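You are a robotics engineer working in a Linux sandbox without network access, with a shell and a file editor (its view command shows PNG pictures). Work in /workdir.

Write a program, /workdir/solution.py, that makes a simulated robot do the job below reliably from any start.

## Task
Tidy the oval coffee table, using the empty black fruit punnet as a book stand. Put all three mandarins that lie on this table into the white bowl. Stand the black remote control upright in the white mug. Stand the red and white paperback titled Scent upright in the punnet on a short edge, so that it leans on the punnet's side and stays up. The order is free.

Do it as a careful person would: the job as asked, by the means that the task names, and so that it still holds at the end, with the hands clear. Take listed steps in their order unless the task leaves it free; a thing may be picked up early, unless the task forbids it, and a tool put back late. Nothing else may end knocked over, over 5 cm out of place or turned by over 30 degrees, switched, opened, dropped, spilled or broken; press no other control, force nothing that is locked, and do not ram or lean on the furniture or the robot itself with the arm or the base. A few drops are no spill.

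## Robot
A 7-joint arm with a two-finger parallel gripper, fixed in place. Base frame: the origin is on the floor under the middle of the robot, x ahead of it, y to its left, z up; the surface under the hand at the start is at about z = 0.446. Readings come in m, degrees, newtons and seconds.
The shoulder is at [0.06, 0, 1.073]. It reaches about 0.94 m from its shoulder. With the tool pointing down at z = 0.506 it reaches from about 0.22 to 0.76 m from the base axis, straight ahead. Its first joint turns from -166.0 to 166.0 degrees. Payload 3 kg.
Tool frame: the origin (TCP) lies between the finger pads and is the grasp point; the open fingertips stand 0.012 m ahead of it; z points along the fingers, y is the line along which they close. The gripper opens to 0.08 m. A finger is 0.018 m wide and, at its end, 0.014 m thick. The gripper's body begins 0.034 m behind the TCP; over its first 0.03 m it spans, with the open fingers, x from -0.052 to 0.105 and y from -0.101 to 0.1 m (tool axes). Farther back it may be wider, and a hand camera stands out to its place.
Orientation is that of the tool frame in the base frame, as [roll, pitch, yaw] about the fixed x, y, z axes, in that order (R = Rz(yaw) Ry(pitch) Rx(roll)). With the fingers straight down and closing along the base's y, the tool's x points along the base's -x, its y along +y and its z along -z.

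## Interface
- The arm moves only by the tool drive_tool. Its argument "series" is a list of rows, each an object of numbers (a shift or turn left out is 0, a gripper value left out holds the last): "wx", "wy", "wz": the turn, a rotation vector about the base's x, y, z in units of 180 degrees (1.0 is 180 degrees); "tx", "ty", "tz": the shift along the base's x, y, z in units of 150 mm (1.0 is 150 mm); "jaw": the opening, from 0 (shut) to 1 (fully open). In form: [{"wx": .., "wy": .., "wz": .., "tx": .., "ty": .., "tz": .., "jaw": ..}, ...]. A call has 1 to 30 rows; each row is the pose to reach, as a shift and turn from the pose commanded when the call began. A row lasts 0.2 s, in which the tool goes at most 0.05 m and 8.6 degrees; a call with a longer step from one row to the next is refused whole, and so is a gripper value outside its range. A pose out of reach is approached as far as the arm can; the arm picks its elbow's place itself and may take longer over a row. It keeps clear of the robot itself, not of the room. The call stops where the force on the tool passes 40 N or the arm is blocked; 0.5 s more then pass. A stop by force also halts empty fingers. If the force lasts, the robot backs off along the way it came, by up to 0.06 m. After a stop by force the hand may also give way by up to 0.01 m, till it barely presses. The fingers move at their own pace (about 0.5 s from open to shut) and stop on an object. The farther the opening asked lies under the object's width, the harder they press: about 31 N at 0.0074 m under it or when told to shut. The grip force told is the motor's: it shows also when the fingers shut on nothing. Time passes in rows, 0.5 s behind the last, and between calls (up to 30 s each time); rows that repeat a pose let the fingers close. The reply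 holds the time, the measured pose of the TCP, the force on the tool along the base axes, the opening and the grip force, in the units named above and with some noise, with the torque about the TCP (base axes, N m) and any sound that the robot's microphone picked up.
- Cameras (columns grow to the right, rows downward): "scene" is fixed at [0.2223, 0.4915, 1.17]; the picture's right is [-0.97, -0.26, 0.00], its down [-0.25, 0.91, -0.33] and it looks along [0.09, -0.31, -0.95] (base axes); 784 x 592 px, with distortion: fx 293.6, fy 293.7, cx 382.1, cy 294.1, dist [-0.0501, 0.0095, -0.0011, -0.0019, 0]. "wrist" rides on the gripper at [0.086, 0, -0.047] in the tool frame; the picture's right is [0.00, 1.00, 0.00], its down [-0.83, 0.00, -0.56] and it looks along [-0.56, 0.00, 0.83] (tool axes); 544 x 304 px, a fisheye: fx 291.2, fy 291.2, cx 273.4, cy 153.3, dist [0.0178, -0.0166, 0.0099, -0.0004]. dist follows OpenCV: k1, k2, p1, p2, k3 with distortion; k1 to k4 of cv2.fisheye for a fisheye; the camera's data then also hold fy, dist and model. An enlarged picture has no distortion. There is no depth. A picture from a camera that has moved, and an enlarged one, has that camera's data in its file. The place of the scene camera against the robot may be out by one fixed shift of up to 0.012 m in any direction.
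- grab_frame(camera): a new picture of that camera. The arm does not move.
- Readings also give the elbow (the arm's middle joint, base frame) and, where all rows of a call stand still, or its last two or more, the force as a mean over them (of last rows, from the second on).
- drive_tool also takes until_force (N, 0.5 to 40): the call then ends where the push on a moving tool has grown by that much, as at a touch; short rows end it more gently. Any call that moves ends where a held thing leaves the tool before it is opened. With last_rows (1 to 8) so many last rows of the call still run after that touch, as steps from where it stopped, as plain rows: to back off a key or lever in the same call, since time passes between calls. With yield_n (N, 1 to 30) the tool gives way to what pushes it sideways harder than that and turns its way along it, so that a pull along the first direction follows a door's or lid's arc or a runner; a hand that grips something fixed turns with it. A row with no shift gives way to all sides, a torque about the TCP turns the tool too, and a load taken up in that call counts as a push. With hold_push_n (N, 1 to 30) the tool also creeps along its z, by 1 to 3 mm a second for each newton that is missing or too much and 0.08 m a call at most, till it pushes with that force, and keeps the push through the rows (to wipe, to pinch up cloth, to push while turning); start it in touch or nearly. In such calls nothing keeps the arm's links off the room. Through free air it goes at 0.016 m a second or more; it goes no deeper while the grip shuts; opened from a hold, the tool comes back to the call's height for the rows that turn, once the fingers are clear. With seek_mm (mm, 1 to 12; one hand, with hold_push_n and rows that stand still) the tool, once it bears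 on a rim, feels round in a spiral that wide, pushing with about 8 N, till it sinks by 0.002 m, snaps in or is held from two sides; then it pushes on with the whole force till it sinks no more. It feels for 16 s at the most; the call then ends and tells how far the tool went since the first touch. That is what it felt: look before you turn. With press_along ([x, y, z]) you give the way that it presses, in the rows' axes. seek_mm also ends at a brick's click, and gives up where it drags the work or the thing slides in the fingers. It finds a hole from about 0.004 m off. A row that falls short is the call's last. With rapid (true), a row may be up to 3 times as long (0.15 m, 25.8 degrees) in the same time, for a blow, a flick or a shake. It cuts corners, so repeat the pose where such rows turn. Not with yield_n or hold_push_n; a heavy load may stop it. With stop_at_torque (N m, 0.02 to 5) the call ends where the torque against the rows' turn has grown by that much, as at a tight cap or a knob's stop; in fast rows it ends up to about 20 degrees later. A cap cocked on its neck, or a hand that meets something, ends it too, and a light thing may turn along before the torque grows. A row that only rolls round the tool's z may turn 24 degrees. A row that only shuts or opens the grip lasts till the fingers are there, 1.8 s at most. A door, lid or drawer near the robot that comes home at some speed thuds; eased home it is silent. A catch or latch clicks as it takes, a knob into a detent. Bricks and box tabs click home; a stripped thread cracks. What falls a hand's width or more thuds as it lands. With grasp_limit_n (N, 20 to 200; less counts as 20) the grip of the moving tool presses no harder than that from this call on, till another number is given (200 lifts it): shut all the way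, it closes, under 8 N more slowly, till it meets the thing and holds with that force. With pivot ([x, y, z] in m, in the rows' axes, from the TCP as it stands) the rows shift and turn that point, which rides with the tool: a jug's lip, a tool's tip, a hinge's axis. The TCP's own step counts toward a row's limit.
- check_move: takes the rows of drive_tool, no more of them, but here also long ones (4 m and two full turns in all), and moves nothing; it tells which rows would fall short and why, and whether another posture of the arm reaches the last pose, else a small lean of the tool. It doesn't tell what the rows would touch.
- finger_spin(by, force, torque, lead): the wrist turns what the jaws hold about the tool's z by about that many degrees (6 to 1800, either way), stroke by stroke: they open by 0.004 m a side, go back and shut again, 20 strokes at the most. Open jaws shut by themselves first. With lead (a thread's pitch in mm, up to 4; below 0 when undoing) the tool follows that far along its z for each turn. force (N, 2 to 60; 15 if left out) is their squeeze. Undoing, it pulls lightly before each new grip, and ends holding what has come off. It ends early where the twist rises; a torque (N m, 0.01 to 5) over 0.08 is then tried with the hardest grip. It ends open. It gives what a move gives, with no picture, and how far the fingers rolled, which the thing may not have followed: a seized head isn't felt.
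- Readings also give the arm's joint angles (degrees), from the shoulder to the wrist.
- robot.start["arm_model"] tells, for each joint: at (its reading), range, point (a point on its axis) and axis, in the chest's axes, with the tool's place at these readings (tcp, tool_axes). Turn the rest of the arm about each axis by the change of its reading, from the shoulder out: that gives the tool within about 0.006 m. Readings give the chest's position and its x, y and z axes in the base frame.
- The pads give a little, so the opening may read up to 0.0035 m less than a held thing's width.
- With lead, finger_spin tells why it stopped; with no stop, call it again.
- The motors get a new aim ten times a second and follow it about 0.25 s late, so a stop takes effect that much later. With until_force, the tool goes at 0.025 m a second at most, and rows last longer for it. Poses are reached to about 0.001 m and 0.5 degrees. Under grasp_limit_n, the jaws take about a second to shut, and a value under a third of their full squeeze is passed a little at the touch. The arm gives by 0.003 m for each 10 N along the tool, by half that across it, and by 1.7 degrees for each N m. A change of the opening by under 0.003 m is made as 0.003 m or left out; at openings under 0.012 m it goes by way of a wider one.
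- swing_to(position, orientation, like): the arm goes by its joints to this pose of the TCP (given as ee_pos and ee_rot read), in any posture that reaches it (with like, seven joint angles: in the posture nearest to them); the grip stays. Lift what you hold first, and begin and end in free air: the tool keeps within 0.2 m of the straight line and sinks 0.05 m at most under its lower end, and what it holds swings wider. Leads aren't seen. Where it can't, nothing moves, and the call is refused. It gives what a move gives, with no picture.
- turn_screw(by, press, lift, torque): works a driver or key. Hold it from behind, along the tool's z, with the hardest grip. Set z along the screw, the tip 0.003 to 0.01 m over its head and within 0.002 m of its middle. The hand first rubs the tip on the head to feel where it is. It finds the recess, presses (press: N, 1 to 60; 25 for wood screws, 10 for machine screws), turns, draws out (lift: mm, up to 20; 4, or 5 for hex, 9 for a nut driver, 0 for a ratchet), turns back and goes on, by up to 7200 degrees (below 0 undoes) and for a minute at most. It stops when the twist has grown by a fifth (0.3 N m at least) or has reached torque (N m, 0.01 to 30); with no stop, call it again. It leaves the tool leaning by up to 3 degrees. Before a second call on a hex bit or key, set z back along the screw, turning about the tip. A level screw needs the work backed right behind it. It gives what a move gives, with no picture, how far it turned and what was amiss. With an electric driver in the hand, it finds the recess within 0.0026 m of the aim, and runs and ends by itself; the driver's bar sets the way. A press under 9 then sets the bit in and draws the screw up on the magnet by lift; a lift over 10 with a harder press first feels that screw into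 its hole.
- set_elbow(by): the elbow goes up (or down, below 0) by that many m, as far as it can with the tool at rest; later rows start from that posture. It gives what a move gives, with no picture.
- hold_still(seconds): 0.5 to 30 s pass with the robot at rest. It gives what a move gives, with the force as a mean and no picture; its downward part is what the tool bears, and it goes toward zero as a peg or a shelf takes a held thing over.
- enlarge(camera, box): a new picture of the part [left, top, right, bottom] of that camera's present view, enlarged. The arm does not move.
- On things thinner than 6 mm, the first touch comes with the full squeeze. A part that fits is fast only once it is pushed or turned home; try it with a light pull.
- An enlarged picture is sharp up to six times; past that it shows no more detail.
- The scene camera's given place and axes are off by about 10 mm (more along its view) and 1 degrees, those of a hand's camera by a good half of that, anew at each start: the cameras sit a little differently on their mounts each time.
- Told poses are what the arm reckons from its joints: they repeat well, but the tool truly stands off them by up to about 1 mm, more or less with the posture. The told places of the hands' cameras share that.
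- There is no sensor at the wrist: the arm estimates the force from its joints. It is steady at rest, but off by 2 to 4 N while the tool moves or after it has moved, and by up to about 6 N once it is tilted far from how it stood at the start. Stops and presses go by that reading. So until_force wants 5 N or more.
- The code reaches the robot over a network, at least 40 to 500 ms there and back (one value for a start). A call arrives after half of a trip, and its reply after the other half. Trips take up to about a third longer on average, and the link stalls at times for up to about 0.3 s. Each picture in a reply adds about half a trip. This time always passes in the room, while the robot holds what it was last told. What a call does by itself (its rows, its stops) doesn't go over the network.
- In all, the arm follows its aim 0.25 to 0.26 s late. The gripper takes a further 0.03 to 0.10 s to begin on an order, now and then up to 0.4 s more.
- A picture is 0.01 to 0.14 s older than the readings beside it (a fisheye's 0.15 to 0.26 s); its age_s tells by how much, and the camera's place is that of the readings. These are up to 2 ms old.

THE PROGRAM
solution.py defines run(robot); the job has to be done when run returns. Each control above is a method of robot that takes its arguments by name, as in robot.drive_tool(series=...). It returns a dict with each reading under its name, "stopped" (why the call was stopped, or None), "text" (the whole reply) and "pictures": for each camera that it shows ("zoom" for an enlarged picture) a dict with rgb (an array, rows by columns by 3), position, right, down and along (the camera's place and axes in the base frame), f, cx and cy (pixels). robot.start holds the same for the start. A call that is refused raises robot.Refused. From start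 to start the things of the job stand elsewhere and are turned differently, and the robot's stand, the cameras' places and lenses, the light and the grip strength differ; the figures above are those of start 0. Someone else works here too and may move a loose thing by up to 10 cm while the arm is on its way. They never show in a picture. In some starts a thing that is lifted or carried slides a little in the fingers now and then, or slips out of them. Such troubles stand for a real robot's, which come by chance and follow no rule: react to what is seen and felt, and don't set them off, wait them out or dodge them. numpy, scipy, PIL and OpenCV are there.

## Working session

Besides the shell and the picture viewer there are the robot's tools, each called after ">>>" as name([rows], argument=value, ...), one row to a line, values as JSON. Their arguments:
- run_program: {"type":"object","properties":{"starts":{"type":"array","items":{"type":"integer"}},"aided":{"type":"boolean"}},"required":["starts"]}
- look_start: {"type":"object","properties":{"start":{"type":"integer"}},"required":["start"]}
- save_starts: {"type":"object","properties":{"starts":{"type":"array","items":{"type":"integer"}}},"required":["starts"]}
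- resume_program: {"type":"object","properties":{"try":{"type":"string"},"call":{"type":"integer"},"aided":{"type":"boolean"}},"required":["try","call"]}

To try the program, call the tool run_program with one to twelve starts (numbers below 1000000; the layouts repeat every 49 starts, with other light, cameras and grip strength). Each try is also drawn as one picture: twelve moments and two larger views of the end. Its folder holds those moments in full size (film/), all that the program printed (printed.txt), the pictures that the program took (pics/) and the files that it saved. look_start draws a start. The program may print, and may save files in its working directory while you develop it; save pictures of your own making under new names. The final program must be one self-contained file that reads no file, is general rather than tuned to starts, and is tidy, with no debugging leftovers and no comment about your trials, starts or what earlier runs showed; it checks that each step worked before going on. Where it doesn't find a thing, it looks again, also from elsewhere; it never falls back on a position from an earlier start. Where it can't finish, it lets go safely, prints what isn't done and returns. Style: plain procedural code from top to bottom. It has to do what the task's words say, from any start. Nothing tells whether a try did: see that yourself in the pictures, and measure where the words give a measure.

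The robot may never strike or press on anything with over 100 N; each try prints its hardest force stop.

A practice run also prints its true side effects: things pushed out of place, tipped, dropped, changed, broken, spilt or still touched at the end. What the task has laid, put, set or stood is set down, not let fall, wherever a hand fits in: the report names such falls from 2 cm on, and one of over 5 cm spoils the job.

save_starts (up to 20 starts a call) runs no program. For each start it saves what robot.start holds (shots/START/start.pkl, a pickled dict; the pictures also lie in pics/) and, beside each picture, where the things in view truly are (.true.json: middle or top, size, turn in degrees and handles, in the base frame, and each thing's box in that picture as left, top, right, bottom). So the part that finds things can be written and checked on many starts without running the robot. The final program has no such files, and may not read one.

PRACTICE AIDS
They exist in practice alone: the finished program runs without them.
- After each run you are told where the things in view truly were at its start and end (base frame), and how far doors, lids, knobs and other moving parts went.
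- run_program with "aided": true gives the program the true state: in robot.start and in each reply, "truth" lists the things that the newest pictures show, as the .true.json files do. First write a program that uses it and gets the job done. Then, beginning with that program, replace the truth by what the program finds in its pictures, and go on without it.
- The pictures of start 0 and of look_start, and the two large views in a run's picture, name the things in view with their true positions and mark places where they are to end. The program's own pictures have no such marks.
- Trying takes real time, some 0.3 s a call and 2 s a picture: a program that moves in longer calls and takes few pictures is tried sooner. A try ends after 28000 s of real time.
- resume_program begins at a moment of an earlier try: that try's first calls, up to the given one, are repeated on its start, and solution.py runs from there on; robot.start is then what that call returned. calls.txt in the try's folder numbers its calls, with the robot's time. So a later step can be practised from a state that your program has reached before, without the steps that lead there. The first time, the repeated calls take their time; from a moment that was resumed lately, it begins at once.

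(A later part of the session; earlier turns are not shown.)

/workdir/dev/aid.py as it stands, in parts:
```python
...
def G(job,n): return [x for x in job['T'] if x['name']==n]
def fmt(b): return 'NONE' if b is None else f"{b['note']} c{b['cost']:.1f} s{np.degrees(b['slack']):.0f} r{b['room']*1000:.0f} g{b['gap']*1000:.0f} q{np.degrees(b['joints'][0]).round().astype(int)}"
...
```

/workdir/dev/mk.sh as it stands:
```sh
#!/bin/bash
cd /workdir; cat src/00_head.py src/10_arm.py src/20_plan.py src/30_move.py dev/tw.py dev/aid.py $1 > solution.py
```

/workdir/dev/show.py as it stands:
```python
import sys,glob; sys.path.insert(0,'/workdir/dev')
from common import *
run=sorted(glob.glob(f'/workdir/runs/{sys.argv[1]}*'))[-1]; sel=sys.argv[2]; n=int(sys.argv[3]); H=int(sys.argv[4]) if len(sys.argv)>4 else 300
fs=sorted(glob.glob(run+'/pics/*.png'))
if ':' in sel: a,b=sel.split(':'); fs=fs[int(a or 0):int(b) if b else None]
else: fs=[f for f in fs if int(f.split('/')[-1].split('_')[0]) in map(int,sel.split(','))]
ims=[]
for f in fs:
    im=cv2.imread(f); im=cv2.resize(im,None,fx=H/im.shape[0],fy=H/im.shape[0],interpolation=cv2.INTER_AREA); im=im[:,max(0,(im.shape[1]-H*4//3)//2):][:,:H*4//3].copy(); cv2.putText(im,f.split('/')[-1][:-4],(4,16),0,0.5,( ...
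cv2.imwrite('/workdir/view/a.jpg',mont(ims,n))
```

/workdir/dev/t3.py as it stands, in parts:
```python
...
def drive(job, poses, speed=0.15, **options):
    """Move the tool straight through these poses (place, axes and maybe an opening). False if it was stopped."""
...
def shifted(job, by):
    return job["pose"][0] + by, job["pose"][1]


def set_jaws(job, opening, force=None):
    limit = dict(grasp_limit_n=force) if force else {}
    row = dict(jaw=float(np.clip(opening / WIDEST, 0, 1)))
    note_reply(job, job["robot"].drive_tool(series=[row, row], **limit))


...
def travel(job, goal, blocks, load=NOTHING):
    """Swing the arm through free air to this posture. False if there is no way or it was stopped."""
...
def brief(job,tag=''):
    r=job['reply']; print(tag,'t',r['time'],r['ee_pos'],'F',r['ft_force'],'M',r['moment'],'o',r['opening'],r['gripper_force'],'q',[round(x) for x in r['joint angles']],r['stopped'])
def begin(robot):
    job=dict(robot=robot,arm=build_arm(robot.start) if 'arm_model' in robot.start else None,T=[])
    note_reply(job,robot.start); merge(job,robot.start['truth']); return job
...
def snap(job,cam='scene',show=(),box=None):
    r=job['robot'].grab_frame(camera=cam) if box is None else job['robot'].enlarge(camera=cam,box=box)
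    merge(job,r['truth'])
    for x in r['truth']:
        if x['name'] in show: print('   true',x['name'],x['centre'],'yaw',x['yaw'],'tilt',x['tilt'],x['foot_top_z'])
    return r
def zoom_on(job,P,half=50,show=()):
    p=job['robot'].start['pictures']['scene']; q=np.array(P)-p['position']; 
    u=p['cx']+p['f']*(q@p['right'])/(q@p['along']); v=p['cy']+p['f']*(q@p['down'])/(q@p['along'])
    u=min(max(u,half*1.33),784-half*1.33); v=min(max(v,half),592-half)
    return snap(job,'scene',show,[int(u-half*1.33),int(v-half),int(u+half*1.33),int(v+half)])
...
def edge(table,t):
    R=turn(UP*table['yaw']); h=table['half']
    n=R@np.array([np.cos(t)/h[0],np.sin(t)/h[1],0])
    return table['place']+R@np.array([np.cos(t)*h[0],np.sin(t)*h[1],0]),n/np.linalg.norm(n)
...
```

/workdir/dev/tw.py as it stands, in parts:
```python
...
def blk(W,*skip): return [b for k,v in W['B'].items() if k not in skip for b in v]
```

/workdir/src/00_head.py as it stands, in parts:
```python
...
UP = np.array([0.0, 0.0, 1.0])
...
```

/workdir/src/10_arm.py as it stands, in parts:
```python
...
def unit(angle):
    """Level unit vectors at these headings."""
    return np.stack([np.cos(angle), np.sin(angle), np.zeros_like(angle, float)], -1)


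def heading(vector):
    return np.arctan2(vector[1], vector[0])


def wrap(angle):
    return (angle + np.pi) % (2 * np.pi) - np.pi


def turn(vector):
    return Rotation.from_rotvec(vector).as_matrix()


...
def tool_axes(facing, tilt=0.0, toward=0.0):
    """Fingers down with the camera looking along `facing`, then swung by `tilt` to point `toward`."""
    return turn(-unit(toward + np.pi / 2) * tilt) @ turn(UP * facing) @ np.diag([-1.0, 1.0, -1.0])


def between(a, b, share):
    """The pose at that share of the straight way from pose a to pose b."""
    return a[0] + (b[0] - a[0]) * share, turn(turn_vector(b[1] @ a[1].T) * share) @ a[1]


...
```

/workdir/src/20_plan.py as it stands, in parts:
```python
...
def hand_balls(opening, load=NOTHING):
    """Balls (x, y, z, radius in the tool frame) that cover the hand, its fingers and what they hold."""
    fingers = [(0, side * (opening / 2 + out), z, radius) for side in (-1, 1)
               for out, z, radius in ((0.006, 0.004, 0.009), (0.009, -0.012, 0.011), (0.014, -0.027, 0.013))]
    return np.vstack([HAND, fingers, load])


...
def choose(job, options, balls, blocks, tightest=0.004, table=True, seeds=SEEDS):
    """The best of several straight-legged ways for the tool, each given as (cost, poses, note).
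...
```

>>> run_program(starts=[28], aided=true)

```text
start 28: the program ran to its end; ended at 24 s after 22 calls; force stops 0; side effects: rice bowl was pushed out of place; picture: runs/009_start28/film.png
truly, at the start (base frame, m): mandarin middle [0.643, -0.116, 0.468], turned -89.0 degrees; rice bowl middle [0.854, -0.08, 0.476], turned 153.0 degrees; mandarin middle [0.64, -0.286, 0.468], turned -74.0 degrees; television remote middle [0.488, 0.103, 0.457], turned -78.0 degrees; mug middle [0.763, 0.064, 0.494], turned 15.0 degrees; paperback middle [0.447, -0.233, 0.456], turned -98.0 degrees; fruit punnet middle [0.632, 0.325, 0.534], turned -163.0 degrees; mandarin middle [0.555, -0.066, 0.468], turned 39.0 degrees; tied tulip bunch middle [0.646, -0.506, 0.665], turned -178.0 degrees; flower vase middle [0.623, -0.5, 0.546], turned -178.0 degrees; bottle cap middle [0.785, -0.361, 0.757], turned -28.0 degrees; wine bottle middle [0.785, -0.361, 0.605], turned -28.0 degrees
truly, at the end (base frame, m): mandarin middle [0.643, -0.116, 0.468], turned -89.0 degrees; rice bowl middle [0.746, -0.067, 0.476], turned 156.0 degrees; television remote middle [0.488, 0.103, 0.457], turned -78.0 degrees; mug middle [0.763, 0.064, 0.494], turned 15.0 degrees; paperback middle [0.447, -0.233, 0.456], turned -98.0 degrees; fruit punnet middle [0.632, 0.325, 0.534], turned -163.0 degrees; mandarin middle [0.555, -0.066, 0.468], turned 39.0 degrees; remote mute button middle [0.553, 0.107, 0.467], slid to -0.0 (shut 0.0, open 0.002); remote channel up button middle [0.517, 0.099, 0.467], slid to -0.0 (shut 0.0, open 0.002); remote power button middle [0.548, 0.128, 0.467], slid to -0.0 (shut 0.0, open 0.002); remote channel down button middle [0.494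, 0.094, 0.467], slid to -0.0 (shut 0.0, open 0.002); remote volume up button middle [0.513, 0.12, 0.467], slid to -0.0 (shut 0.0, open 0.002); remote volume down button middle [0.489, 0.115, 0.467], slid to -0.0 (shut 0.0, open 0.002); wine bottle middle [0.785, -0.361, 0.605], turned -28.0 degrees; bottle cap middle [0.785, -0.361, 0.757], turned -28.0 degrees; cake box middle [0.599, 0.305, 0.469], turned -159.0 degrees
truly, parts that move: remote channel down button slides from 0 (shut) to 2 (open) mm: -0 at the start, -0 to -0 on the way, -0 at the end; remote channel up button slides from 0 (shut) to 2 (open) mm: -0 at the start, -0 to -0 on the way, -0 at the end; remote volume down button slides from 0 (shut) to 2 (open) mm: -0 at the start, -0 to -0 on the way, -0 at the end; remote mute button slides from 0 (shut) to 2 (open) mm: -0 at the start, -0 to -0 on the way, -0 at the end; remote power button slides from 0 (shut) to 2 (open) mm: -0 at the start, -0 to -0 on the way, -0 at the end; remote volume up button slides from 0 (shut) to 2 (open) mm: -0 at the start, -0 to -0 on the way, -0 at the end
bowl (0.07, 15, 1, 0) c3.6 s0 r68 g39 q[ -6  85   0  65   0  15 -90] [ -5.762  97.5     0.033  49.158   0.015  18.331 -90.04 ]
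True
 t 7.9 [0.778, -0.0724, 0.5466] F [0.4, 1.2, -1.0] M [-0.21, 0.04, 0.1] o 0.07 0.0 q [-6, 85, 1, 65, -2, 15, -89] None
at t 9.6 [0.7785, -0.0722, 0.4978] F [0.3, 0.3, 0.8] M [-0.09, 0.21, 0.15] o 0.07 0.0 q [-6, 98, 1, 49, -2, 18, -89] None
   true rice bowl [0.854, -0.08, 0.476] yaw 153.0 tilt 0 [0.448, 0.504]
hook t 11.2 [0.7784, -0.0725, 0.4976] F [-1.5, -0.2, 0.1] M [0.01, 0.04, 0.24] o 0.0611 0.1 q [-6, 98, 1, 49, -2, 18, -89] None
hook t 12.4 [0.7773, -0.0727, 0.4987] F [-1.6, -0.4, -0.2] M [-0.05, -0.01, 0.23] o 0.051 0.2 q [-6, 97, 1, 50, -2, 18, -89] None
hook t 13.7 [0.7781, -0.0721, 0.5002] F [-0.9, 0.0, 0.4] M [-0.12, 0.05, 0.14] o 0.042 0.1 q [-6, 97, 1, 50, -2, 18, -89] None
hook t 15.0 [0.7776, -0.0724, 0.5012] F [-1.2, 0.2, 0.6] M [-0.13, 0.0, 0.11] o 0.033 0.1 q [-6, 96, 1, 51, -2, 18, -89] None
hook t 16.3 [0.7779, -0.0724, 0.502] F [-0.8, 0.8, 0.3] M [-0.18, 0.02, 0.11] o 0.0231 0.1 q [-6, 96, 1, 51, -2, 18, -89] None
hook t 17.1 [0.7766, -0.0715, 0.5032] F [-0.7, 0.2, 0.2] M [-0.15, -0.11, 0.09] o 0.0142 0.0 q [-6, 95, 1, 52, -2, 17, -88] None
   true rice bowl [0.837, -0.077, 0.476] yaw 154.0 tilt 0 [0.448, 0.504]
shut t 19.3 [0.7767, -0.0719, 0.5034] F [-0.3, -0.4, -0.3] M [-0.1, -0.06, 0.12] o 0.0032 21.5 q [-7, 95, 1, 52, -2, 18, -89] None
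   true rice bowl [0.832, -0.076, 0.476] yaw 156.0 tilt 0 [0.448, 0.505]
pulled t 22.0 [0.6907, -0.0636, 0.5034] F [0.3, 0.0, 0.5] M [0.04, -0.18, 0.1] o 0.0032 21.8 q [-7, 82, 0, 84, -3, -1, -88] None
   true rice bowl [0.746, -0.067, 0.476] yaw 156.0 tilt 0 [0.448, 0.504]
   true rice bowl [0.746, -0.067, 0.476] yaw 156.0 tilt 0 [0.448, 0.504]
```

```bash
cd /workdir; python3 dev/show.py 009 2: 4
```

```text
(no output)
```

View /workdir/view/a.jpg

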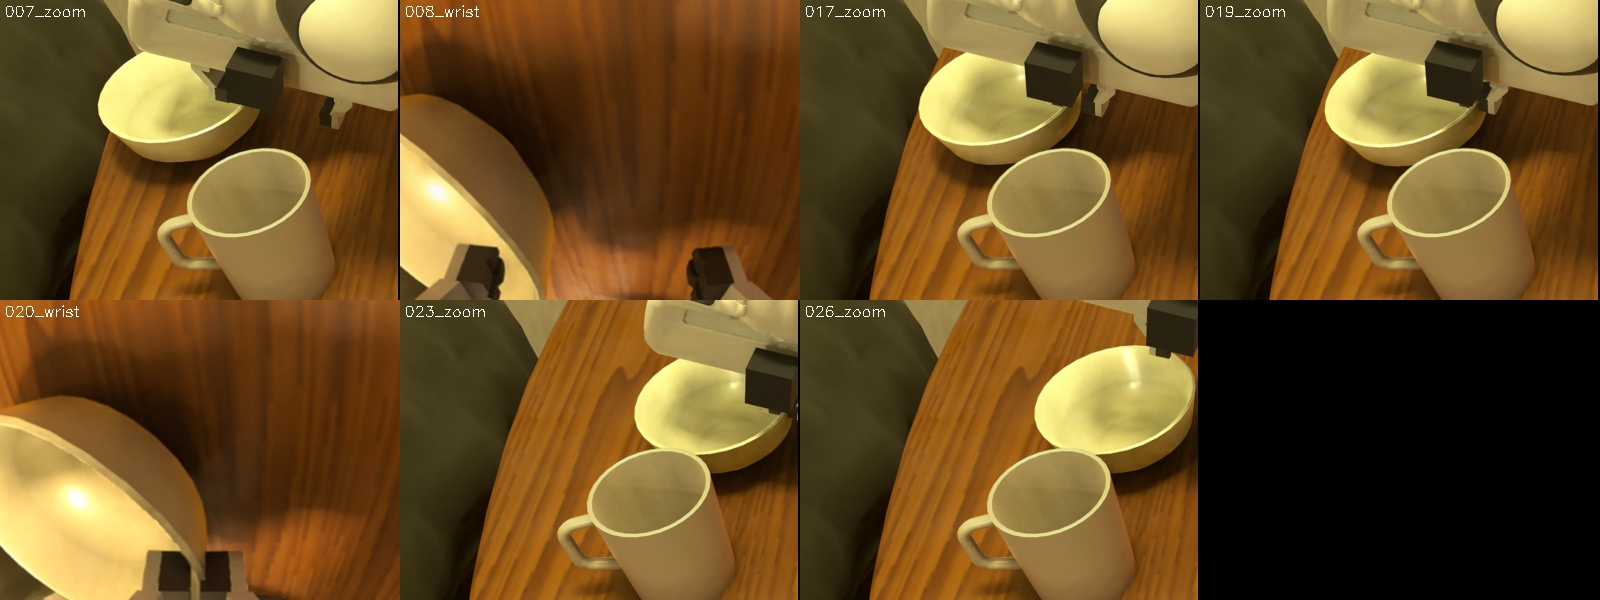

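```bash
cd /workdir; cat > dev/e3.py <<'E'
def book_pose(job):
    b=G(job,'paperback')[0]; c=np.array(b['centre']); return c,np.radians(b['yaw'])
def run(robot):
    job=begin(robot); z=job['z']; S=job['arm']['shoulder']; tb=job['table']; W=job['W']
    B=blk(W,'book','m0','m1','m2'); a=np.radians(20)
    c,yaw=book_pose(job); opts=[]
    for t in np.radians(np.arange(-130,-49,3)):
        e,n=edge(tb,t); az=heading(-n)
        for side in(-1,1):
            R=tool_axes(az+side*np.pi/2,np.pi/2-a,az)
            end=e+n*0.035+UP*0.008; p=end+R[:,2]*0.014; foot=end-n*0.187
            R9=tool_axes(az+side*np.pi/2,0.0,az)
            up=(p+UP*0.064-n*0.011,R); top=(end-n*0.1+UP*0.25,R9)
            opts.append((np.linalg.norm(end-n*0.093-c)*2,[(p+n*0.05,R),(p,R),up,between(up,top,0.33),between(up,top,0.66),top],(t,side)))
    g=choose(job,opts,hand_balls(0.05),B); print('grasp',fmt(g))
    e,n=edge(tb,g['note'][0]); goal=e+n*(0.035-0.0935); gyaw=heading(-n); goal[2]=z+0.016; c[2]=z+0.016
    opts=[]; d=wrap(gyaw-yaw)
    for f in np.radians([90,-90,0,180]):
        opts.append((abs(np.cos(f))*0.5,[(c+UP*0.07,tool_axes(yaw+f))]+[(c+(goal-c)*k+UP*0.012,tool_axes(yaw+f+d*k)) for k in np.linspace(0,1,6)]+[(goal+UP*0.07,tool_axes(yaw+f+d))],f))
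    b=choose(job,opts,hand_balls(0.07),B); print('drag',fmt(b),np.degrees(d),goal,np.degrees(gyaw))
    set_jaws(job,0.07); print(travel(job,b['joints'][0],blk(W))); brief(job)
    p,R=b['poses'][1]
    drive(job,[(p+UP*0.01,R)],0.08); brief(job,'near')
    drive(job,[(p-UP*0.01,R)],0.008,until_force=6); brief(job,'touch %s'%((job['pose'][0]-p)*1000))
    dz=job['pose'][0][2]-p[2]
    drive(job,[(q+UP*dz,R) for q,R in b['poses'][2:-1]],0.06,hold_push_n=8); brief(job,'dragged')
    drive(job,b['poses'][-1:]); snap(job,show=('paperback',))
    c,yaw=book_pose(job); end=c-unit(yaw)*0.0935; R=tool_axes(yaw+g['note'][1]*np.pi/2,np.pi/2-a,yaw); n=-unit(yaw)
    upv=R[:,1]*np.sign(R[2,1]); p=end+R[:,2]*0.014+upv*0.004
    set_jaws(job,0.055); print(travel(job,g['joints'][0],blk(job['W'])))
    drive(job,[(p+n*0.04,R),(p,R)],0.06); brief(job,'in'); snap(job,'wrist'); zoom_on(job,end,80,('paperback',))
    set_jaws(job,0.031); brief(job,'narrow')
    foot=end-n*0.187
    drive(job,[(p+(foot+(n*np.cos(x)+UP*np.sin(x))*0.187-end),R,0.031-0.008*x/a) for x in np.linspace(0,a,6)[1:]],0.04); brief(job,'raised'); snap(job,'wrist',('paperback',))
    set_jaws(job,0,200); brief(job,'shut'); snap(job,'wrist',('paperback',)); zoom_on(job,end,80,('paperback',))
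    drive(job,[shifted(job,UP*0.02),g['poses'][-1]],0.1); brief(job,'up'); snap(job,'wrist',('paperback',)); snap(job,'wrist',box=[0,0,544,304]); snap(job)
    pn=G(job,'fruit punnet')[0]; m=np.array(pn['centre']); y=np.radians(pn['yaw']); opts=[]; lean=np.radians(17)
    for f in (0,np.pi):
        for side in(-1,1):
            R=tool_axes(y+f); v=side*unit(y+np.pi/2); foot=np.array([*m[:2],z+0.049])+v*0.022
            L=turn(np.cross(UP,v)*lean); p=foot+UP*0.173
            opts.append((0,[(p+UP*0.11,R),(p,R),(foot+L@UP*0.173,L@R),(foot+L@UP*0.25,L@R)],(f,side)))
    b=choose(job,opts,hand_balls(0.03),B); print('place',fmt(b))
    load=np.array([(x,0,zz,0.012) for x in np.linspace(-0.056,0.056,5) for zz in np.linspace(0,0.165,7)])
    print(travel(job,b['joints'][0],B,load)); brief(job); snap(job,'wrist',('paperback',)); snap(job,'wrist',box=[0,0,544,304])
    p,R=b['poses'][1]; drive(job,[(p+UP*0.015,R)],0.08); brief(job,'near'); 
    drive(job,[(p-UP*0.015,R)],0.008,until_force=6); brief(job,'touch %s'%((job['pose'][0]-p)*1000)); zoom_on(job,m,70,('paperback','fruit punnet'))
    dz=job['pose'][0][2]-p[2]+0.002
    drive(job,[(b['poses'][2][0]+UP*dz,b['poses'][2][1])],0.04); brief(job,'leaned'); zoom_on(job,m,70,('paperback','fruit punnet'))
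    for w in (0.022,0.03,0.04,0.05): set_jaws(job,w); snap(job,'wrist',('paperback',))
    drive(job,b['poses'][3:],0.05); brief(job,'off'); robot.hold_still(seconds=3); zoom_on(job,m,70,('paperback','fruit punnet'))
E
dev/mk.sh dev/e3.py; python3 dev/dry.py 0 12 13 2| grep -E '^(grasp|drag |place|==|EXC|False)'
```

```text
===== 0
grasp (np.float64(-1.4311699866353502), 1) c1.7 s0 r52 g56 q[-46  92  11 108  96  60  67]
drag -1.5707963267948966 c0.1 s19 r72 g61 q[ 25  66   0 114   0   0  22] -43.08142359208386 [0.469 0.122 0.462] 48.91857640791614
place (3.141592653589793, 1) c0.4 s33 r75 g71 q[ 59  46  19  98 -22  39  25]
===== 12
grasp (np.float64(-1.4311699866353502), 1) c1.5 s4 r49 g56 q[-65  90  10 102  78  57  80]
drag 1.5707963267948966 c0.5 s18 r52 g38 q[-24  69  12 105 -61  13 -81] 9.918576407916149 [ 0.479 -0.046  0.466] 41.91857640791615
place (3.141592653589793, 1) c0.4 s44 r85 g71 q[ 65  30   0 125   0  25   8]
===== 13
grasp (np.float64(-1.3788101090755203), 1) c1.5 s4 r44 g56 q[-31  91   0 106 103  73  73]
drag -1.5707963267948966 c0.2 s18 r72 g33 q[ 14  66   0 118   0  -4  53] 0.41204748905633914 [0.471 0.104 0.458] 51.412047489056356
place (3.141592653589793, 1) c0.4 s38 r81 g71 q[ 79  43   0 102   0  35  14]
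===== 2
grasp (np.float64(-2.1642082724729685), 1) c1.9 s4 r67 g53 q[ 79  94   1  76 -82  72  80]
drag NONE 146.80161433165654 [0.43  0.384 0.468] -16.19838566834349
EXC TypeError("'NoneType' object is not subscriptable")
```

>>> run_program(starts=[12], aided=true)

```text
start 12: the program ran to its end; ended at 64 s after 48 calls; force stops 9, the hardest at 74 N; side effects: none; picture: runs/010_start12/film.png
truly, at the start (base frame, m): mandarin middle [0.573, 0.161, 0.47], turned 104.0 degrees; rice bowl middle [0.736, 0.327, 0.478], turned 33.0 degrees; mandarin middle [0.687, 0.197, 0.47], turned 163.0 degrees; television remote middle [0.48, 0.27, 0.459], turned 6.0 degrees; mug middle [0.594, 0.439, 0.496], turned 79.0 degrees; paperback middle [0.57, -0.035, 0.458], turned 32.0 degrees; fruit punnet middle [0.274, 0.515, 0.536], turned -123.0 degrees; mandarin middle [0.298, 0.205, 0.47], turned -166.0 degrees; bottle cap middle [0.828, 0.083, 0.759], turned 11.0 degrees; remote volume down button middle [0.469, 0.273, 0.469], slid to -0.0 (shut 0.0, open 0.002); remote channel down button middle [0.491, 0.276, 0.469], slid to -0.0 (shut 0.0, open 0.002); remote volume up button middle [0.466, 0.297, 0.469], slid to -0.0 (shut 0.0, open 0.002); remote channel up button middle [0.488, 0.299, 0.469], slid to -0.0 (shut 0.0, open 0.002)
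truly, at the end (base frame, m): mandarin middle [0.573, 0.161, 0.47], turned 104.0 degrees; rice bowl middle [0.736, 0.327, 0.478], turned 33.0 degrees; mandarin middle [0.687, 0.197, 0.47], turned 163.0 degrees; television remote middle [0.48, 0.27, 0.459], turned 6.0 degrees; mug middle [0.594, 0.439, 0.496], turned 79.0 degrees; paperback middle [0.512, -0.043, 0.458], turned 36.0 degrees; fruit punnet middle [0.274, 0.515, 0.536], turned -123.0 degrees; mandarin middle [0.298, 0.205, 0.47], turned -166.0 degrees; remote volume down button middle [0.469, 0.273, 0.469], slid to -0.0 (shut 0.0, open 0.002); remote channel down button middle [0.491, 0.276, 0.469], slid to -0.0 (shut 0.0, open 0.002); flower vase middle [0.79, -0.128, 0.548], turned -139.0 degrees; remote volume up button middle [0.466, 0.297, 0.469], slid to -0.0 (shut 0.0, open 0.002); remote channel up button middle [0.488, 0.299, 0.469], slid to -0.0 (shut 0.0, open 0.002); remote power button middle [0.463, 0.333, 0.469], slid to -0.0 (shut 0.0, open 0.002); remote mute button middle [0.484, 0.335, 0.469], slid to -0.0 (shut 0.0, open 0.002); wine bottle middle [0.828, 0.083, 0.607], turned 11.0 degrees
truly, parts that move: remote volume down button slides from 0 (shut) to 2 (open) mm: -0 at the start, -0 to -0 on the way, -0 at the end; remote channel down button slides from 0 (shut) to 2 (open) mm: -0 at the start, -0 to -0 on the way, -0 at the end; remote volume up button slides from 0 (shut) to 2 (open) mm: -0 at the start, -0 to -0 on the way, -0 at the end; remote channel up button slides from 0 (shut) to 2 (open) mm: -0 at the start, -0 to -0 on the way, -0 at the end; remote mute button slides from 0 (shut) to 2 (open) mm: -0 at the start, -0 to -0 on the way, -0 at the end; remote power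 button slides from 0 (shut) to 2 (open) mm: -0 at the start, -0 to -0 on the way, -0 at the end
 93, 17, 101, 90, 51, 75] stopped in row 2: the force on the tool passed its limit at 50 N (the readings are from after the stop); the commanded pose is now the measured one
   true paperback [0.512, -0.043, 0.458] yaw 35.0 tilt 0 [0.45, 0.466]
place (3.141592653589793, 1) c0.4 s35 r72 g71 q[ 23  40  39 122 -46  34  39]
False
 t 39.1 [0.4399, -0.0901, 0.4513] F [-2.0, 2.1, 1.1] M [-0.15, 0.18, -0.6] o 0.0495 0.0 q [-61, 92, 16, 101, 88, 50, 74] the force on the tool passed its limit at 49 N (the readings are from after the stop); the commanded pose is now the measured one
   true paperback [0.512, -0.043, 0.458] yaw 35.0 tilt 0 [0.45, 0.466]
near t 40.6 [0.4399, -0.0886, 0.4532] F [-0.5, 2.0, 1.2] M [-0.11, 0.27, -0.41] o 0.0534 0.6 q [-62, 91, 18, 103, 93, 47, 70] stopped in row 3: the force on the tool passed its limit at 57 N (the readings are from after the stop); the commanded pose is now the measured one
touch [ 147.749 -591.218 -218.4  ] t 41.9 [0.4402, -0.0882, 0.4536] F [-1.3, 0.3, -4.0] M [-0.06, 0.17, -0.3] o 0.0539 1.7 q [-62, 91, 18, 103, 93, 47, 70] stopped in row 3: the force on the tool changed by as much as was asked; the commanded pose now lies on the row's line, as far along as the tool got
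   true paperback [0.512, -0.043, 0.458] yaw 35.0 tilt 0 [0.45, 0.466]
   true fruit punnet [0.274, 0.515, 0.536] yaw -123.0 tilt 0 [0.492, 0.58]
leaned t 43.8 [0.4357, -0.0746, 0.4511] F [2.6, 0.6, -5.4] M [0.02, 0.05, -0.3] o 0.0565 2.3 q [-62, 90, 20, 106, 103, 41, 64] stopped in row 6: the force on the tool passed its limit at 45 N (the readings are from after the stop); the commanded pose is now the measured one
   true paperback [0.512, -0.043, 0.458] yaw 35.0 tilt 0 [0.45, 0.466]
   true fruit punnet [0.274, 0.515, 0.536] yaw -123.0 tilt 0 [0.492, 0.58]
   true paperback [0.512, -0.043, 0.458] yaw 35.0 tilt 0 [0.45, 0.466]
   true paperback [0.512, -0.043, 0.458] yaw 35.0 tilt 0 [0.45, 0.466]
   true paperback [0.512, -0.043, 0.458] yaw 36.0 tilt 0 [0.45, 0.466]
   true paperback [0.512, -0.043, 0.458] yaw 36.0 tilt 0 [0.45, 0.466]
off t 60.6 [0.435, -0.0743, 0.4492] F [-2.8, -3.0, 5.1] M [0.38, -0.2, -0.15] o 0.0534 13.2 q [-62, 90, 20, 106, 107, 40, 60] stopped in row 3: the force on the tool passed its limit at 63 N (the readings are from after the stop); the commanded pose is now the measured one
   true paperback [0.512, -0.043, 0.458] yaw 36.0 tilt 0 [0.45, 0.466]
   true fruit punnet [0.274, 0.515, 0.536] yaw -123.0 tilt 0 [0.492, 0.58]
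```

```bash
cd /workdir && ls . src dev runs && cat src/00_head.py src/10_arm.py
```

```text
.:
dev
pics
runs
shots
solution.py
src
start0
view

dev:
aid.py
common.py
dry.py
e1.py
e2.py
e3.py
lib0.py
mk.sh
montage.py
show.py
t1.py
t2.py
t3.py
tw.py

runs:
004_start0
005_start0
006_start37
007_start24
008_start42
009_start28
010_start12

src:
00_head.py
10_arm.py
20_plan.py
30_move.py
import cv2
import numpy as np
from scipy.sparse.csgraph import dijkstra
from scipy.spatial.transform import Rotation

UP = np.array([0.0, 0.0, 1.0])
LEVER = 0.3                 # m, weighs a turn against a shift
WIDEST = 0.08
TRAVEL_GAP = 0.035
LONGEST_SWING = 1.0
JOINT_MARGINS = [(4, -4), (4, -1.5), (4, -4), (28, -4), (8, -8), (4, -4), (6, -6)]     # degrees
LEAST_ROOM = 0.015
SEEDS = np.array([(0, 55, 0, 110, 0, 15, 0)] + [np.array(seed) * (side, 1, side, 1, side, 1, 1) for side in (-1, 1) for seed in
                  ((-15, 60, 20, 110, 80, 40, 0), (15, 60, -20, 110, 80, 40, 0), (-20, 70, 25, 110, 140, 40, 0))], float)


# ---------------------------------------------------------------- geometry

def unit(angle):
    """Level unit vectors at these headings."""
    return np.stack([np.cos(angle), np.sin(angle), np.zeros_like(angle, float)], -1)


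def heading(vector):
    return np.arctan2(vector[1], vector[0])


def wrap(angle):
    return (angle + np.pi) % (2 * np.pi) - np.pi


def turn(vector):
    return Rotation.from_rotvec(vector).as_matrix()


def turn_vector(matrix):
    return Rotation.from_matrix(matrix).as_rotvec()


def tool_axes(facing, tilt=0.0, toward=0.0):
    """Fingers down with the camera looking along `facing`, then swung by `tilt` to point `toward`."""
    return turn(-unit(toward + np.pi / 2) * tilt) @ turn(UP * facing) @ np.diag([-1.0, 1.0, -1.0])


def between(a, b, share):
    """The pose at that share of the straight way from pose a to pose b."""
    return a[0] + (b[0] - a[0]) * share, turn(turn_vector(b[1] @ a[1].T) * share) @ a[1]


def steps_along(poses, step, angle):
    """Poses along the legs between these, no farther apart than step and angle; the first is left out."""
    out = []
    for a, b in zip(poses, poses[1:]):
        count = max(np.linalg.norm(b[0] - a[0]) / step, np.linalg.norm(turn_vector(b[1] @ a[1].T)) / angle, 1)
        count = int(np.ceil(count - 1e-6))
        out += [between(a, b, (i + 1) / count) + tuple(b[2:]) for i in range(count)]
    return out


# ---------------------------------------------------------------- model of the arm

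def build_arm(start):
    """The kinematic chain, with balls that cover the links, from the robot's own description."""
    told = start["arm_model"]
    chest, chest_axes = np.array(start["chest position"]), np.array(start["chest axes"])
    points = np.array(told["point"]) @ chest_axes + chest
    axes = np.array(told["axis"]) @ chest_axes
    axes /= np.linalg.norm(axes, axis=1, keepdims=True)
    elbow, wrist, flange = points[3], points[4], points[6]
    knuckle = flange + axes[6] * ((wrist - flange) @ axes[6])
    balls = [(3, elbow + axes[3] * side, 0.065) for side in (-0.05, 0.05)]
    balls += [(4, wrist - axes[4] * back, 0.062) for back in (0.0, 0.22, 0.3, 0.38)]
    balls += [(4, wrist - axes[4] * back + axes[5] * side, radius) for back, side, radius in
              ((0.0, -0.07, 0.06), (0.08, -0.08, 0.04), (0.15, -0.06, 0.05))]
    balls += [(5, knuckle + axes[6] * ahead, 0.05) for ahead in (-0.04, 0.01, 0.06)]
    limits = np.radians(np.array(told["range"]) + JOINT_MARGINS)
    return dict(points=points, axes=axes, at=np.radians(told["at"]), range=limits,
                tcp=np.array(start["ee_pos"]), tool=Rotation.from_euler("xyz", start["ee_rot"], True).as_matrix(),
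                balls=balls, shoulder=points[0])


def forward(arm, joints):
    """For rows of joint angles: TCP, tool axes, Jacobian and the motion (turn, shift) of every link."""
    count = len(joints)
    rot, shift = np.tile(np.eye(3), (count, 1, 1)), np.zeros((count, 3))
    links, axes, points = [], [], []
    for axis, point, angle in zip(arm["axes"], arm["points"], (joints - arm["at"]).T):
        axes.append(rot @ axis)
        points.append(rot @ point + shift)
        rot = rot @ turn(angle[:, None] * axis)
        shift = points[-1] - rot @ point
        links.append((rot, shift))
    tcp = rot @ arm["tcp"] + shift
    axes, points = np.stack(axes, 1), np.stack(points, 1)
    jacobian = np.concatenate([np.cross(axes, tcp[:, None] - points), axes * LEVER], 2).transpose(0, 2, 1)
    return tcp, rot @ arm["tool"], jacobian, links


def inverse(arm, joints, place, axes, rounds):
    """Joint angles near the given ones that reach these poses, and the error that is left in each."""
    low, high = arm["range"].T
    for left in range(rounds, -1, -1):
        tcp, tool, jacobian, _ = forward(arm, joints)
        error = np.concatenate([place - tcp, turn_vector(axes @ tool.transpose(0, 2, 1)) * LEVER], 1)
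        size = np.linalg.norm(error, axis=1)
        if not left or size.max() < 2e-4:
            return joints, size
        damping = (2e-5 + 0.05 * size ** 2)[:, None, None] * np.eye(6)
        for _ in range(2):      # the second pass leaves out the joints that the first drives against a limit
            across = jacobian.transpose(0, 2, 1)
            step = (across @ np.linalg.solve(jacobian @ across + damping, error[..., None]))[..., 0]
            jacobian = jacobian * ~((joints <= low) & (step < 0) | (joints >= high) & (step > 0))[:, None]
        step /= np.maximum(1, np.abs(step).max(1, keepdims=True) / 0.5)
        joints = np.clip(joints + step, low, high)
```

```bash
cd /workdir && cat src/20_plan.py src/30_move.py
```

```text
# ---------------------------------------------------------------- clearance and planning

def block(place, low, high, radius=0.0, half=(0.0, 0.0), yaw=0.0):
    """An upright obstacle: a rectangle with these half sides, grown by the radius, between two heights."""
    return place[0], place[1], yaw, half[0], half[1], radius, low, high


STAND = [block((-0.022, 0.04), 0.69, 0.745, half=(0.19, 0.178)), block((0, 0), 0.0, 0.7, half=(0.085, 0.085)),
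         block((-0.17, 0.165), 0.74, 2.0, 0.03), block((0.04, 0), 0.74, 1.15, 0.1)]
HAND = np.array([(x, y, z, 0.02) for x, z in ((0, -0.054), (-0.012, -0.078), (0.012, -0.078))
                 for y in np.linspace(-0.083, 0.083, 7)]
                + [(x, y, -0.042, 0.008) for x in (-0.014, 0.014) for y in np.linspace(-0.092, 0.092, 9)]
                + [(0.09, 0, -0.058, 0.025), (0.06, 0, -0.085, 0.015), (-0.04, 0, -0.066, 0.013),
                   (-0.06, 0, -0.125, 0.045), (0, 0, -0.125, 0.046)])
NOTHING = np.zeros((0, 4))


def hand_balls(opening, load=NOTHING):
    """Balls (x, y, z, radius in the tool frame) that cover the hand, its fingers and what they hold."""
    fingers = [(0, side * (opening / 2 + out), z, radius) for side in (-1, 1)
               for out, z, radius in ((0.006, 0.004, 0.009), (0.009, -0.012, 0.011), (0.014, -0.027, 0.013))]
    return np.vstack([HAND, fingers, load])


def beyond_edge(table, points):
    """How far these points lie outside the table's outline, seen from above."""
    local = (points[..., :2] - table["place"][:2]) @ turn(UP * table["yaw"])[:2, :2] / table["half"]
    size = np.linalg.norm(local, axis=-1)
    return (size - 1) * size / np.maximum(np.linalg.norm(local / table["half"], axis=-1), 1e-9)


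def gaps(points, radii, blocks, table=None):
    """The least gap between each row of balls and the blocks and table."""
    pairs = [(beyond_edge(table, points), points[..., 2] - table["place"][2])] if table else []
    for x, y, yaw, half_x, half_y, radius, low, high in blocks:
        over = np.abs((points[..., :2] - (x, y)) @ turn(UP * yaw)[:2, :2]) - (half_x, half_y)
        level = np.hypot(*np.moveaxis(np.maximum(over, 0), -1, 0)) + np.minimum(over.max(-1), 0) - radius
        pairs.append((level, np.maximum(low - points[..., 2], points[..., 2] - high)))
    least = np.ones(points.shape[:-2])
    for level, height in pairs:
        gap = np.hypot(np.maximum(level, 0), np.maximum(height, 0)) + np.minimum(np.maximum(level, height), 0)
        least = np.minimum(least, (gap - radii).min(-1))
    return least


def carried(place, axes, balls):
    return place[..., None, :] + balls[:, :3] @ np.swapaxes(axes, -1, -2)


def arm_gap(arm, joints, blocks, table):
    """The least gap between the arm's links and the room, the stand or the hand."""
    tcp, tool, _, links = forward(arm, joints)
    points = np.stack([links[link][0] @ place + links[link][1] for link, place, _ in arm["balls"]], 1)
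    radii = np.array([radius for _, _, radius in arm["balls"]])
    forearm = np.array([link == 4 for link, _, _ in arm["balls"]])
    hand = carried(tcp, tool, HAND[[0, 6, 14, 20, -5, -2]])
    folded = np.linalg.norm(hand[:, :, None] - points[:, None, forearm], axis=-1) - radii[forearm]
    return np.minimum(np.minimum(gaps(points, radii, blocks + STAND, table), folded.min((1, 2))),
                      gaps(carried(tcp, tool, HAND), HAND[:, 3], STAND))


def joint_slack(arm, joints):
    """How far the tightest joint is from its limit."""
    return np.minimum(joints - arm["range"][:, 0], arm["range"][:, 1] - joints).min(-1)


def postures(arm, place, axes, seeds):
    """Postures for each pose, one for each seed and way round of the last joint: joints, error, pose number."""
    owner = np.repeat(np.arange(len(place)), len(seeds))
    joints = np.tile(np.radians(seeds), (len(place), 1))
    place, axes = place[owner], axes[owner]
    joints[:, 0] += np.arctan2(*(place - 0.15 * axes[:, :, 2] - arm["shoulder"]).T[[1, 0]])
    loose = dict(arm, range=np.vstack([arm["range"][:6], (-9, 9)]))
    middle, half = arm["range"].mean(1), np.ptp(arm["range"], axis=1) / 2
    joints[:, 6] += turn_vector(forward(arm, joints)[1].transpose(0, 2, 1) @ axes)[:, 2]
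    for _ in range(5):
        joints = inverse(loose, joints, place, axes, 3)[0]
        joints[:, 6] = middle[6] + wrap(joints[:, 6] - middle[6])
        tight = np.maximum(np.abs(joints - middle) - half + 0.4, 0)
        joints = joints - np.sign(joints - middle) * tight * 0.8
    return inverse(arm, joints, place, axes, 25) + (owner,)


def choose(job, options, balls, blocks, tightest=0.004, table=True, seeds=SEEDS):
    """The best of several straight-legged ways for the tool, each given as (cost, poses, note).

    The ways have equally many poses. The result holds the note, the poses and the posture at each
    pose; it is None if no way is in reach and clear."""
    if not options:
        return None
    cost = np.array([option[0] for option in options], float)
    place = np.array([[pose[0] for pose in option[1]] for option in options])
    axes = np.array([[pose[1] for pose in option[1]] for option in options])
    gap = gaps(carried(place, axes, balls), balls[:, 3], blocks).min(1)
    if table:
        gap = np.minimum(gap, gaps(carried(place, axes, HAND), HAND[:, 3], [], job["table"]).min(1))
    cost += 60 * np.maximum(0.025 - gap, 0)
    order = [i for i in np.argsort(cost) if gap[i] > tightest]
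    best = None
    for first in range(0, len(order), 150):
        some = np.array(order[first:first + 150])
        if best and best["cost"] < cost[some[0]] + 0.5:
            break
        joints, error, owner = postures(job["arm"], place[some, 0], axes[some, 0], seeds)
        owner, track = some[owner], joints[:, None]
        slack, room = np.full(len(owner), 9.0), np.full(len(owner), 9.0)
        for k in range(place.shape[1]):
            if k and len(owner):
                joints, error = inverse(job["arm"], track[:, -1], place[owner, k], axes[owner, k], 10)
                error += np.abs(joints - track[:, -1]).max(1) > 0.9
                track = np.concatenate([track, joints[:, None]], 1)
            if len(owner):
                slack = np.minimum(slack, joint_slack(job["arm"], joints))
                room = np.minimum(room, arm_gap(job["arm"], joints, blocks, job["table"]))
                keep = (error < 0.001) & (room > LEAST_ROOM)
                owner, track, slack, room = owner[keep], track[keep], slack[keep], room[keep]
        if len(owner):
            total = (cost[owner] + 5 * np.maximum(0.2 - slack, 0) + 25 * np.maximum(0.06 - room, 0)
                     + 0.12 * np.linalg.norm(track[:, 0] - job["joints"], axis=1))
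            i = np.argmin(total)
            if not best or total[i] < best["cost"]:
                best = dict(cost=total[i], poses=options[owner[i]][1], note=options[owner[i]][2], joints=track[i],
                            slack=slack[i], room=room[i], gap=gap[owner[i]])
    return best


# ---------------------------------------------------------------- moving

def note_reply(job, reply):
    job["reply"] = reply
    job["joints"] = np.radians(reply["joint angles"])
    job["pose"] = np.array(reply["ee_pos"]), Rotation.from_euler("xyz", reply["ee_rot"], True).as_matrix()
    job["opening"] = reply["opening"]
    return reply


def drive(job, poses, speed=0.15, **options):
    """Move the tool straight through these poses (place, axes and maybe an opening). False if it was stopped."""
    steps = steps_along([job["pose"]] + list(poses), speed * 0.2, min(np.radians(8), speed))
    for first in range(0, len(steps), 30):
        rows = []
        for step in steps[first:first + 30]:
            shift = (step[0] - job["pose"][0]) / 0.15
            swing = turn_vector(step[1] @ job["pose"][1].T) / np.pi
            rows.append(dict(zip(("tx", "ty", "tz", "wx", "wy", "wz", "jaw"),
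                                 map(float, [*shift, *swing, *np.clip(np.array(step[2:]) / WIDEST, 0, 1)]))))
        if note_reply(job, job["robot"].drive_tool(series=rows, **options))["stopped"]:
            return False
    return True


def shifted(job, by):
    return job["pose"][0] + by, job["pose"][1]


def set_jaws(job, opening, force=None):
    limit = dict(grasp_limit_n=force) if force else {}
    row = dict(jaw=float(np.clip(opening / WIDEST, 0, 1)))
    note_reply(job, job["robot"].drive_tool(series=[row, row], **limit))


def posture_gap(job, joints, balls, blocks):
    tcp, tool = forward(job["arm"], joints)[:2]
    hand = gaps(carried(tcp, tool, balls), balls[:, 3], blocks + STAND, job["table"])
    return np.minimum(hand, arm_gap(job["arm"], joints, blocks, job["table"]) + 0.01), tcp


def find_way(job, goal, balls, blocks):
    """Postures that lead from the present one to the goal, with a gap all along the straight swings between."""
    arm, ends = job["arm"], np.array([job["joints"], goal])
    end_gap, end_place = posture_gap(job, ends, balls, blocks)
    chance = np.random.default_rng(len(blocks))
    raised = nodes = np.vstack([ends, ends.mean(0)])
    for _ in range(6):
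        tcp, tool = forward(arm, raised)[:2]
        inward = (arm["shoulder"] - tcp) * np.maximum(np.linalg.norm(arm["shoulder"] - tcp, axis=1) - 0.75, 0)[:, None]
        raised = inverse(arm, raised, tcp + UP * 0.06 + 0.3 * inward, tool, 5)[0]
        nodes = np.vstack([nodes, raised])
    mixed = nodes[chance.integers(len(nodes), size=(2, 90))]
    mixed = mixed[0] + chance.random((90, 7)) * (mixed[1] - mixed[0]) + chance.normal(0, 0.2, (90, 7))
    nodes = np.vstack([nodes, mixed])
    gap, place = posture_gap(job, nodes, balls, blocks)
    keep = (np.arange(len(nodes)) < 2) | (gap > 0.02) & (joint_slack(arm, nodes) > 0)
    nodes, place = nodes[keep], place[keep]
    length = np.linalg.norm((nodes[:, None] - nodes) * (1, 1, 1, 1, 0.5, 0.5, 0.3), axis=2)
    length += 3 * np.linalg.norm(place[:, None] - place, axis=2) + 0.1
    passed = set()
    for _ in range(400):
        before = dijkstra(length, indices=0, return_predecessors=True)[1]
        if before[1] < 0:
            return None
        way = [1]
        while way[0]:
            way.insert(0, before[way[0]])
        for a, b in zip(way, way[1:]):
            if (a, b) not in passed:
                count = int(np.abs(nodes[a] - nodes[b]).max() / 0.04) + 3
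                gap, tcp = posture_gap(job, np.linspace(nodes[a], nodes[b], count), balls, blocks)
                allowed = end_gap - 0.004 + 0.12 * np.linalg.norm(tcp[:, None] - end_place, axis=2)
                if (gap < np.minimum(allowed.min(1), TRAVEL_GAP)).any():
                    length[a, b] = length[b, a] = 0
                    break
                passed.add((a, b))
        else:
            return nodes[way]
    return None


def travel(job, goal, blocks, load=NOTHING):
    """Swing the arm through free air to this posture. False if there is no way or it was stopped."""
    balls = hand_balls(job["opening"], load)
    for _ in range(3):
        way = find_way(job, goal, balls, blocks)
        if way is None:
            return False
        stops = [joints for a, b in zip(way, way[1:])
                 for joints in np.linspace(a, b, int(np.abs(b - a).max() / LONGEST_SWING) + 2)[1:]]
        for joints, place, axes in zip(stops, *forward(job["arm"], np.array(stops))[:2]):
            try:
                reply = job["robot"].swing_to(position=place.tolist(), like=np.degrees(joints).tolist(),
                                              orientation=Rotation.from_matrix(axes).as_euler("xyz", True).tolist())
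            except job["robot"].Refused as refusal:
                print("A swing was refused:", refusal)
                return False
            if note_reply(job, reply)["stopped"]:
                return False
            if np.abs(job["joints"] - joints).max() > 0.3:
                break
        else:
            return True
    return False
```

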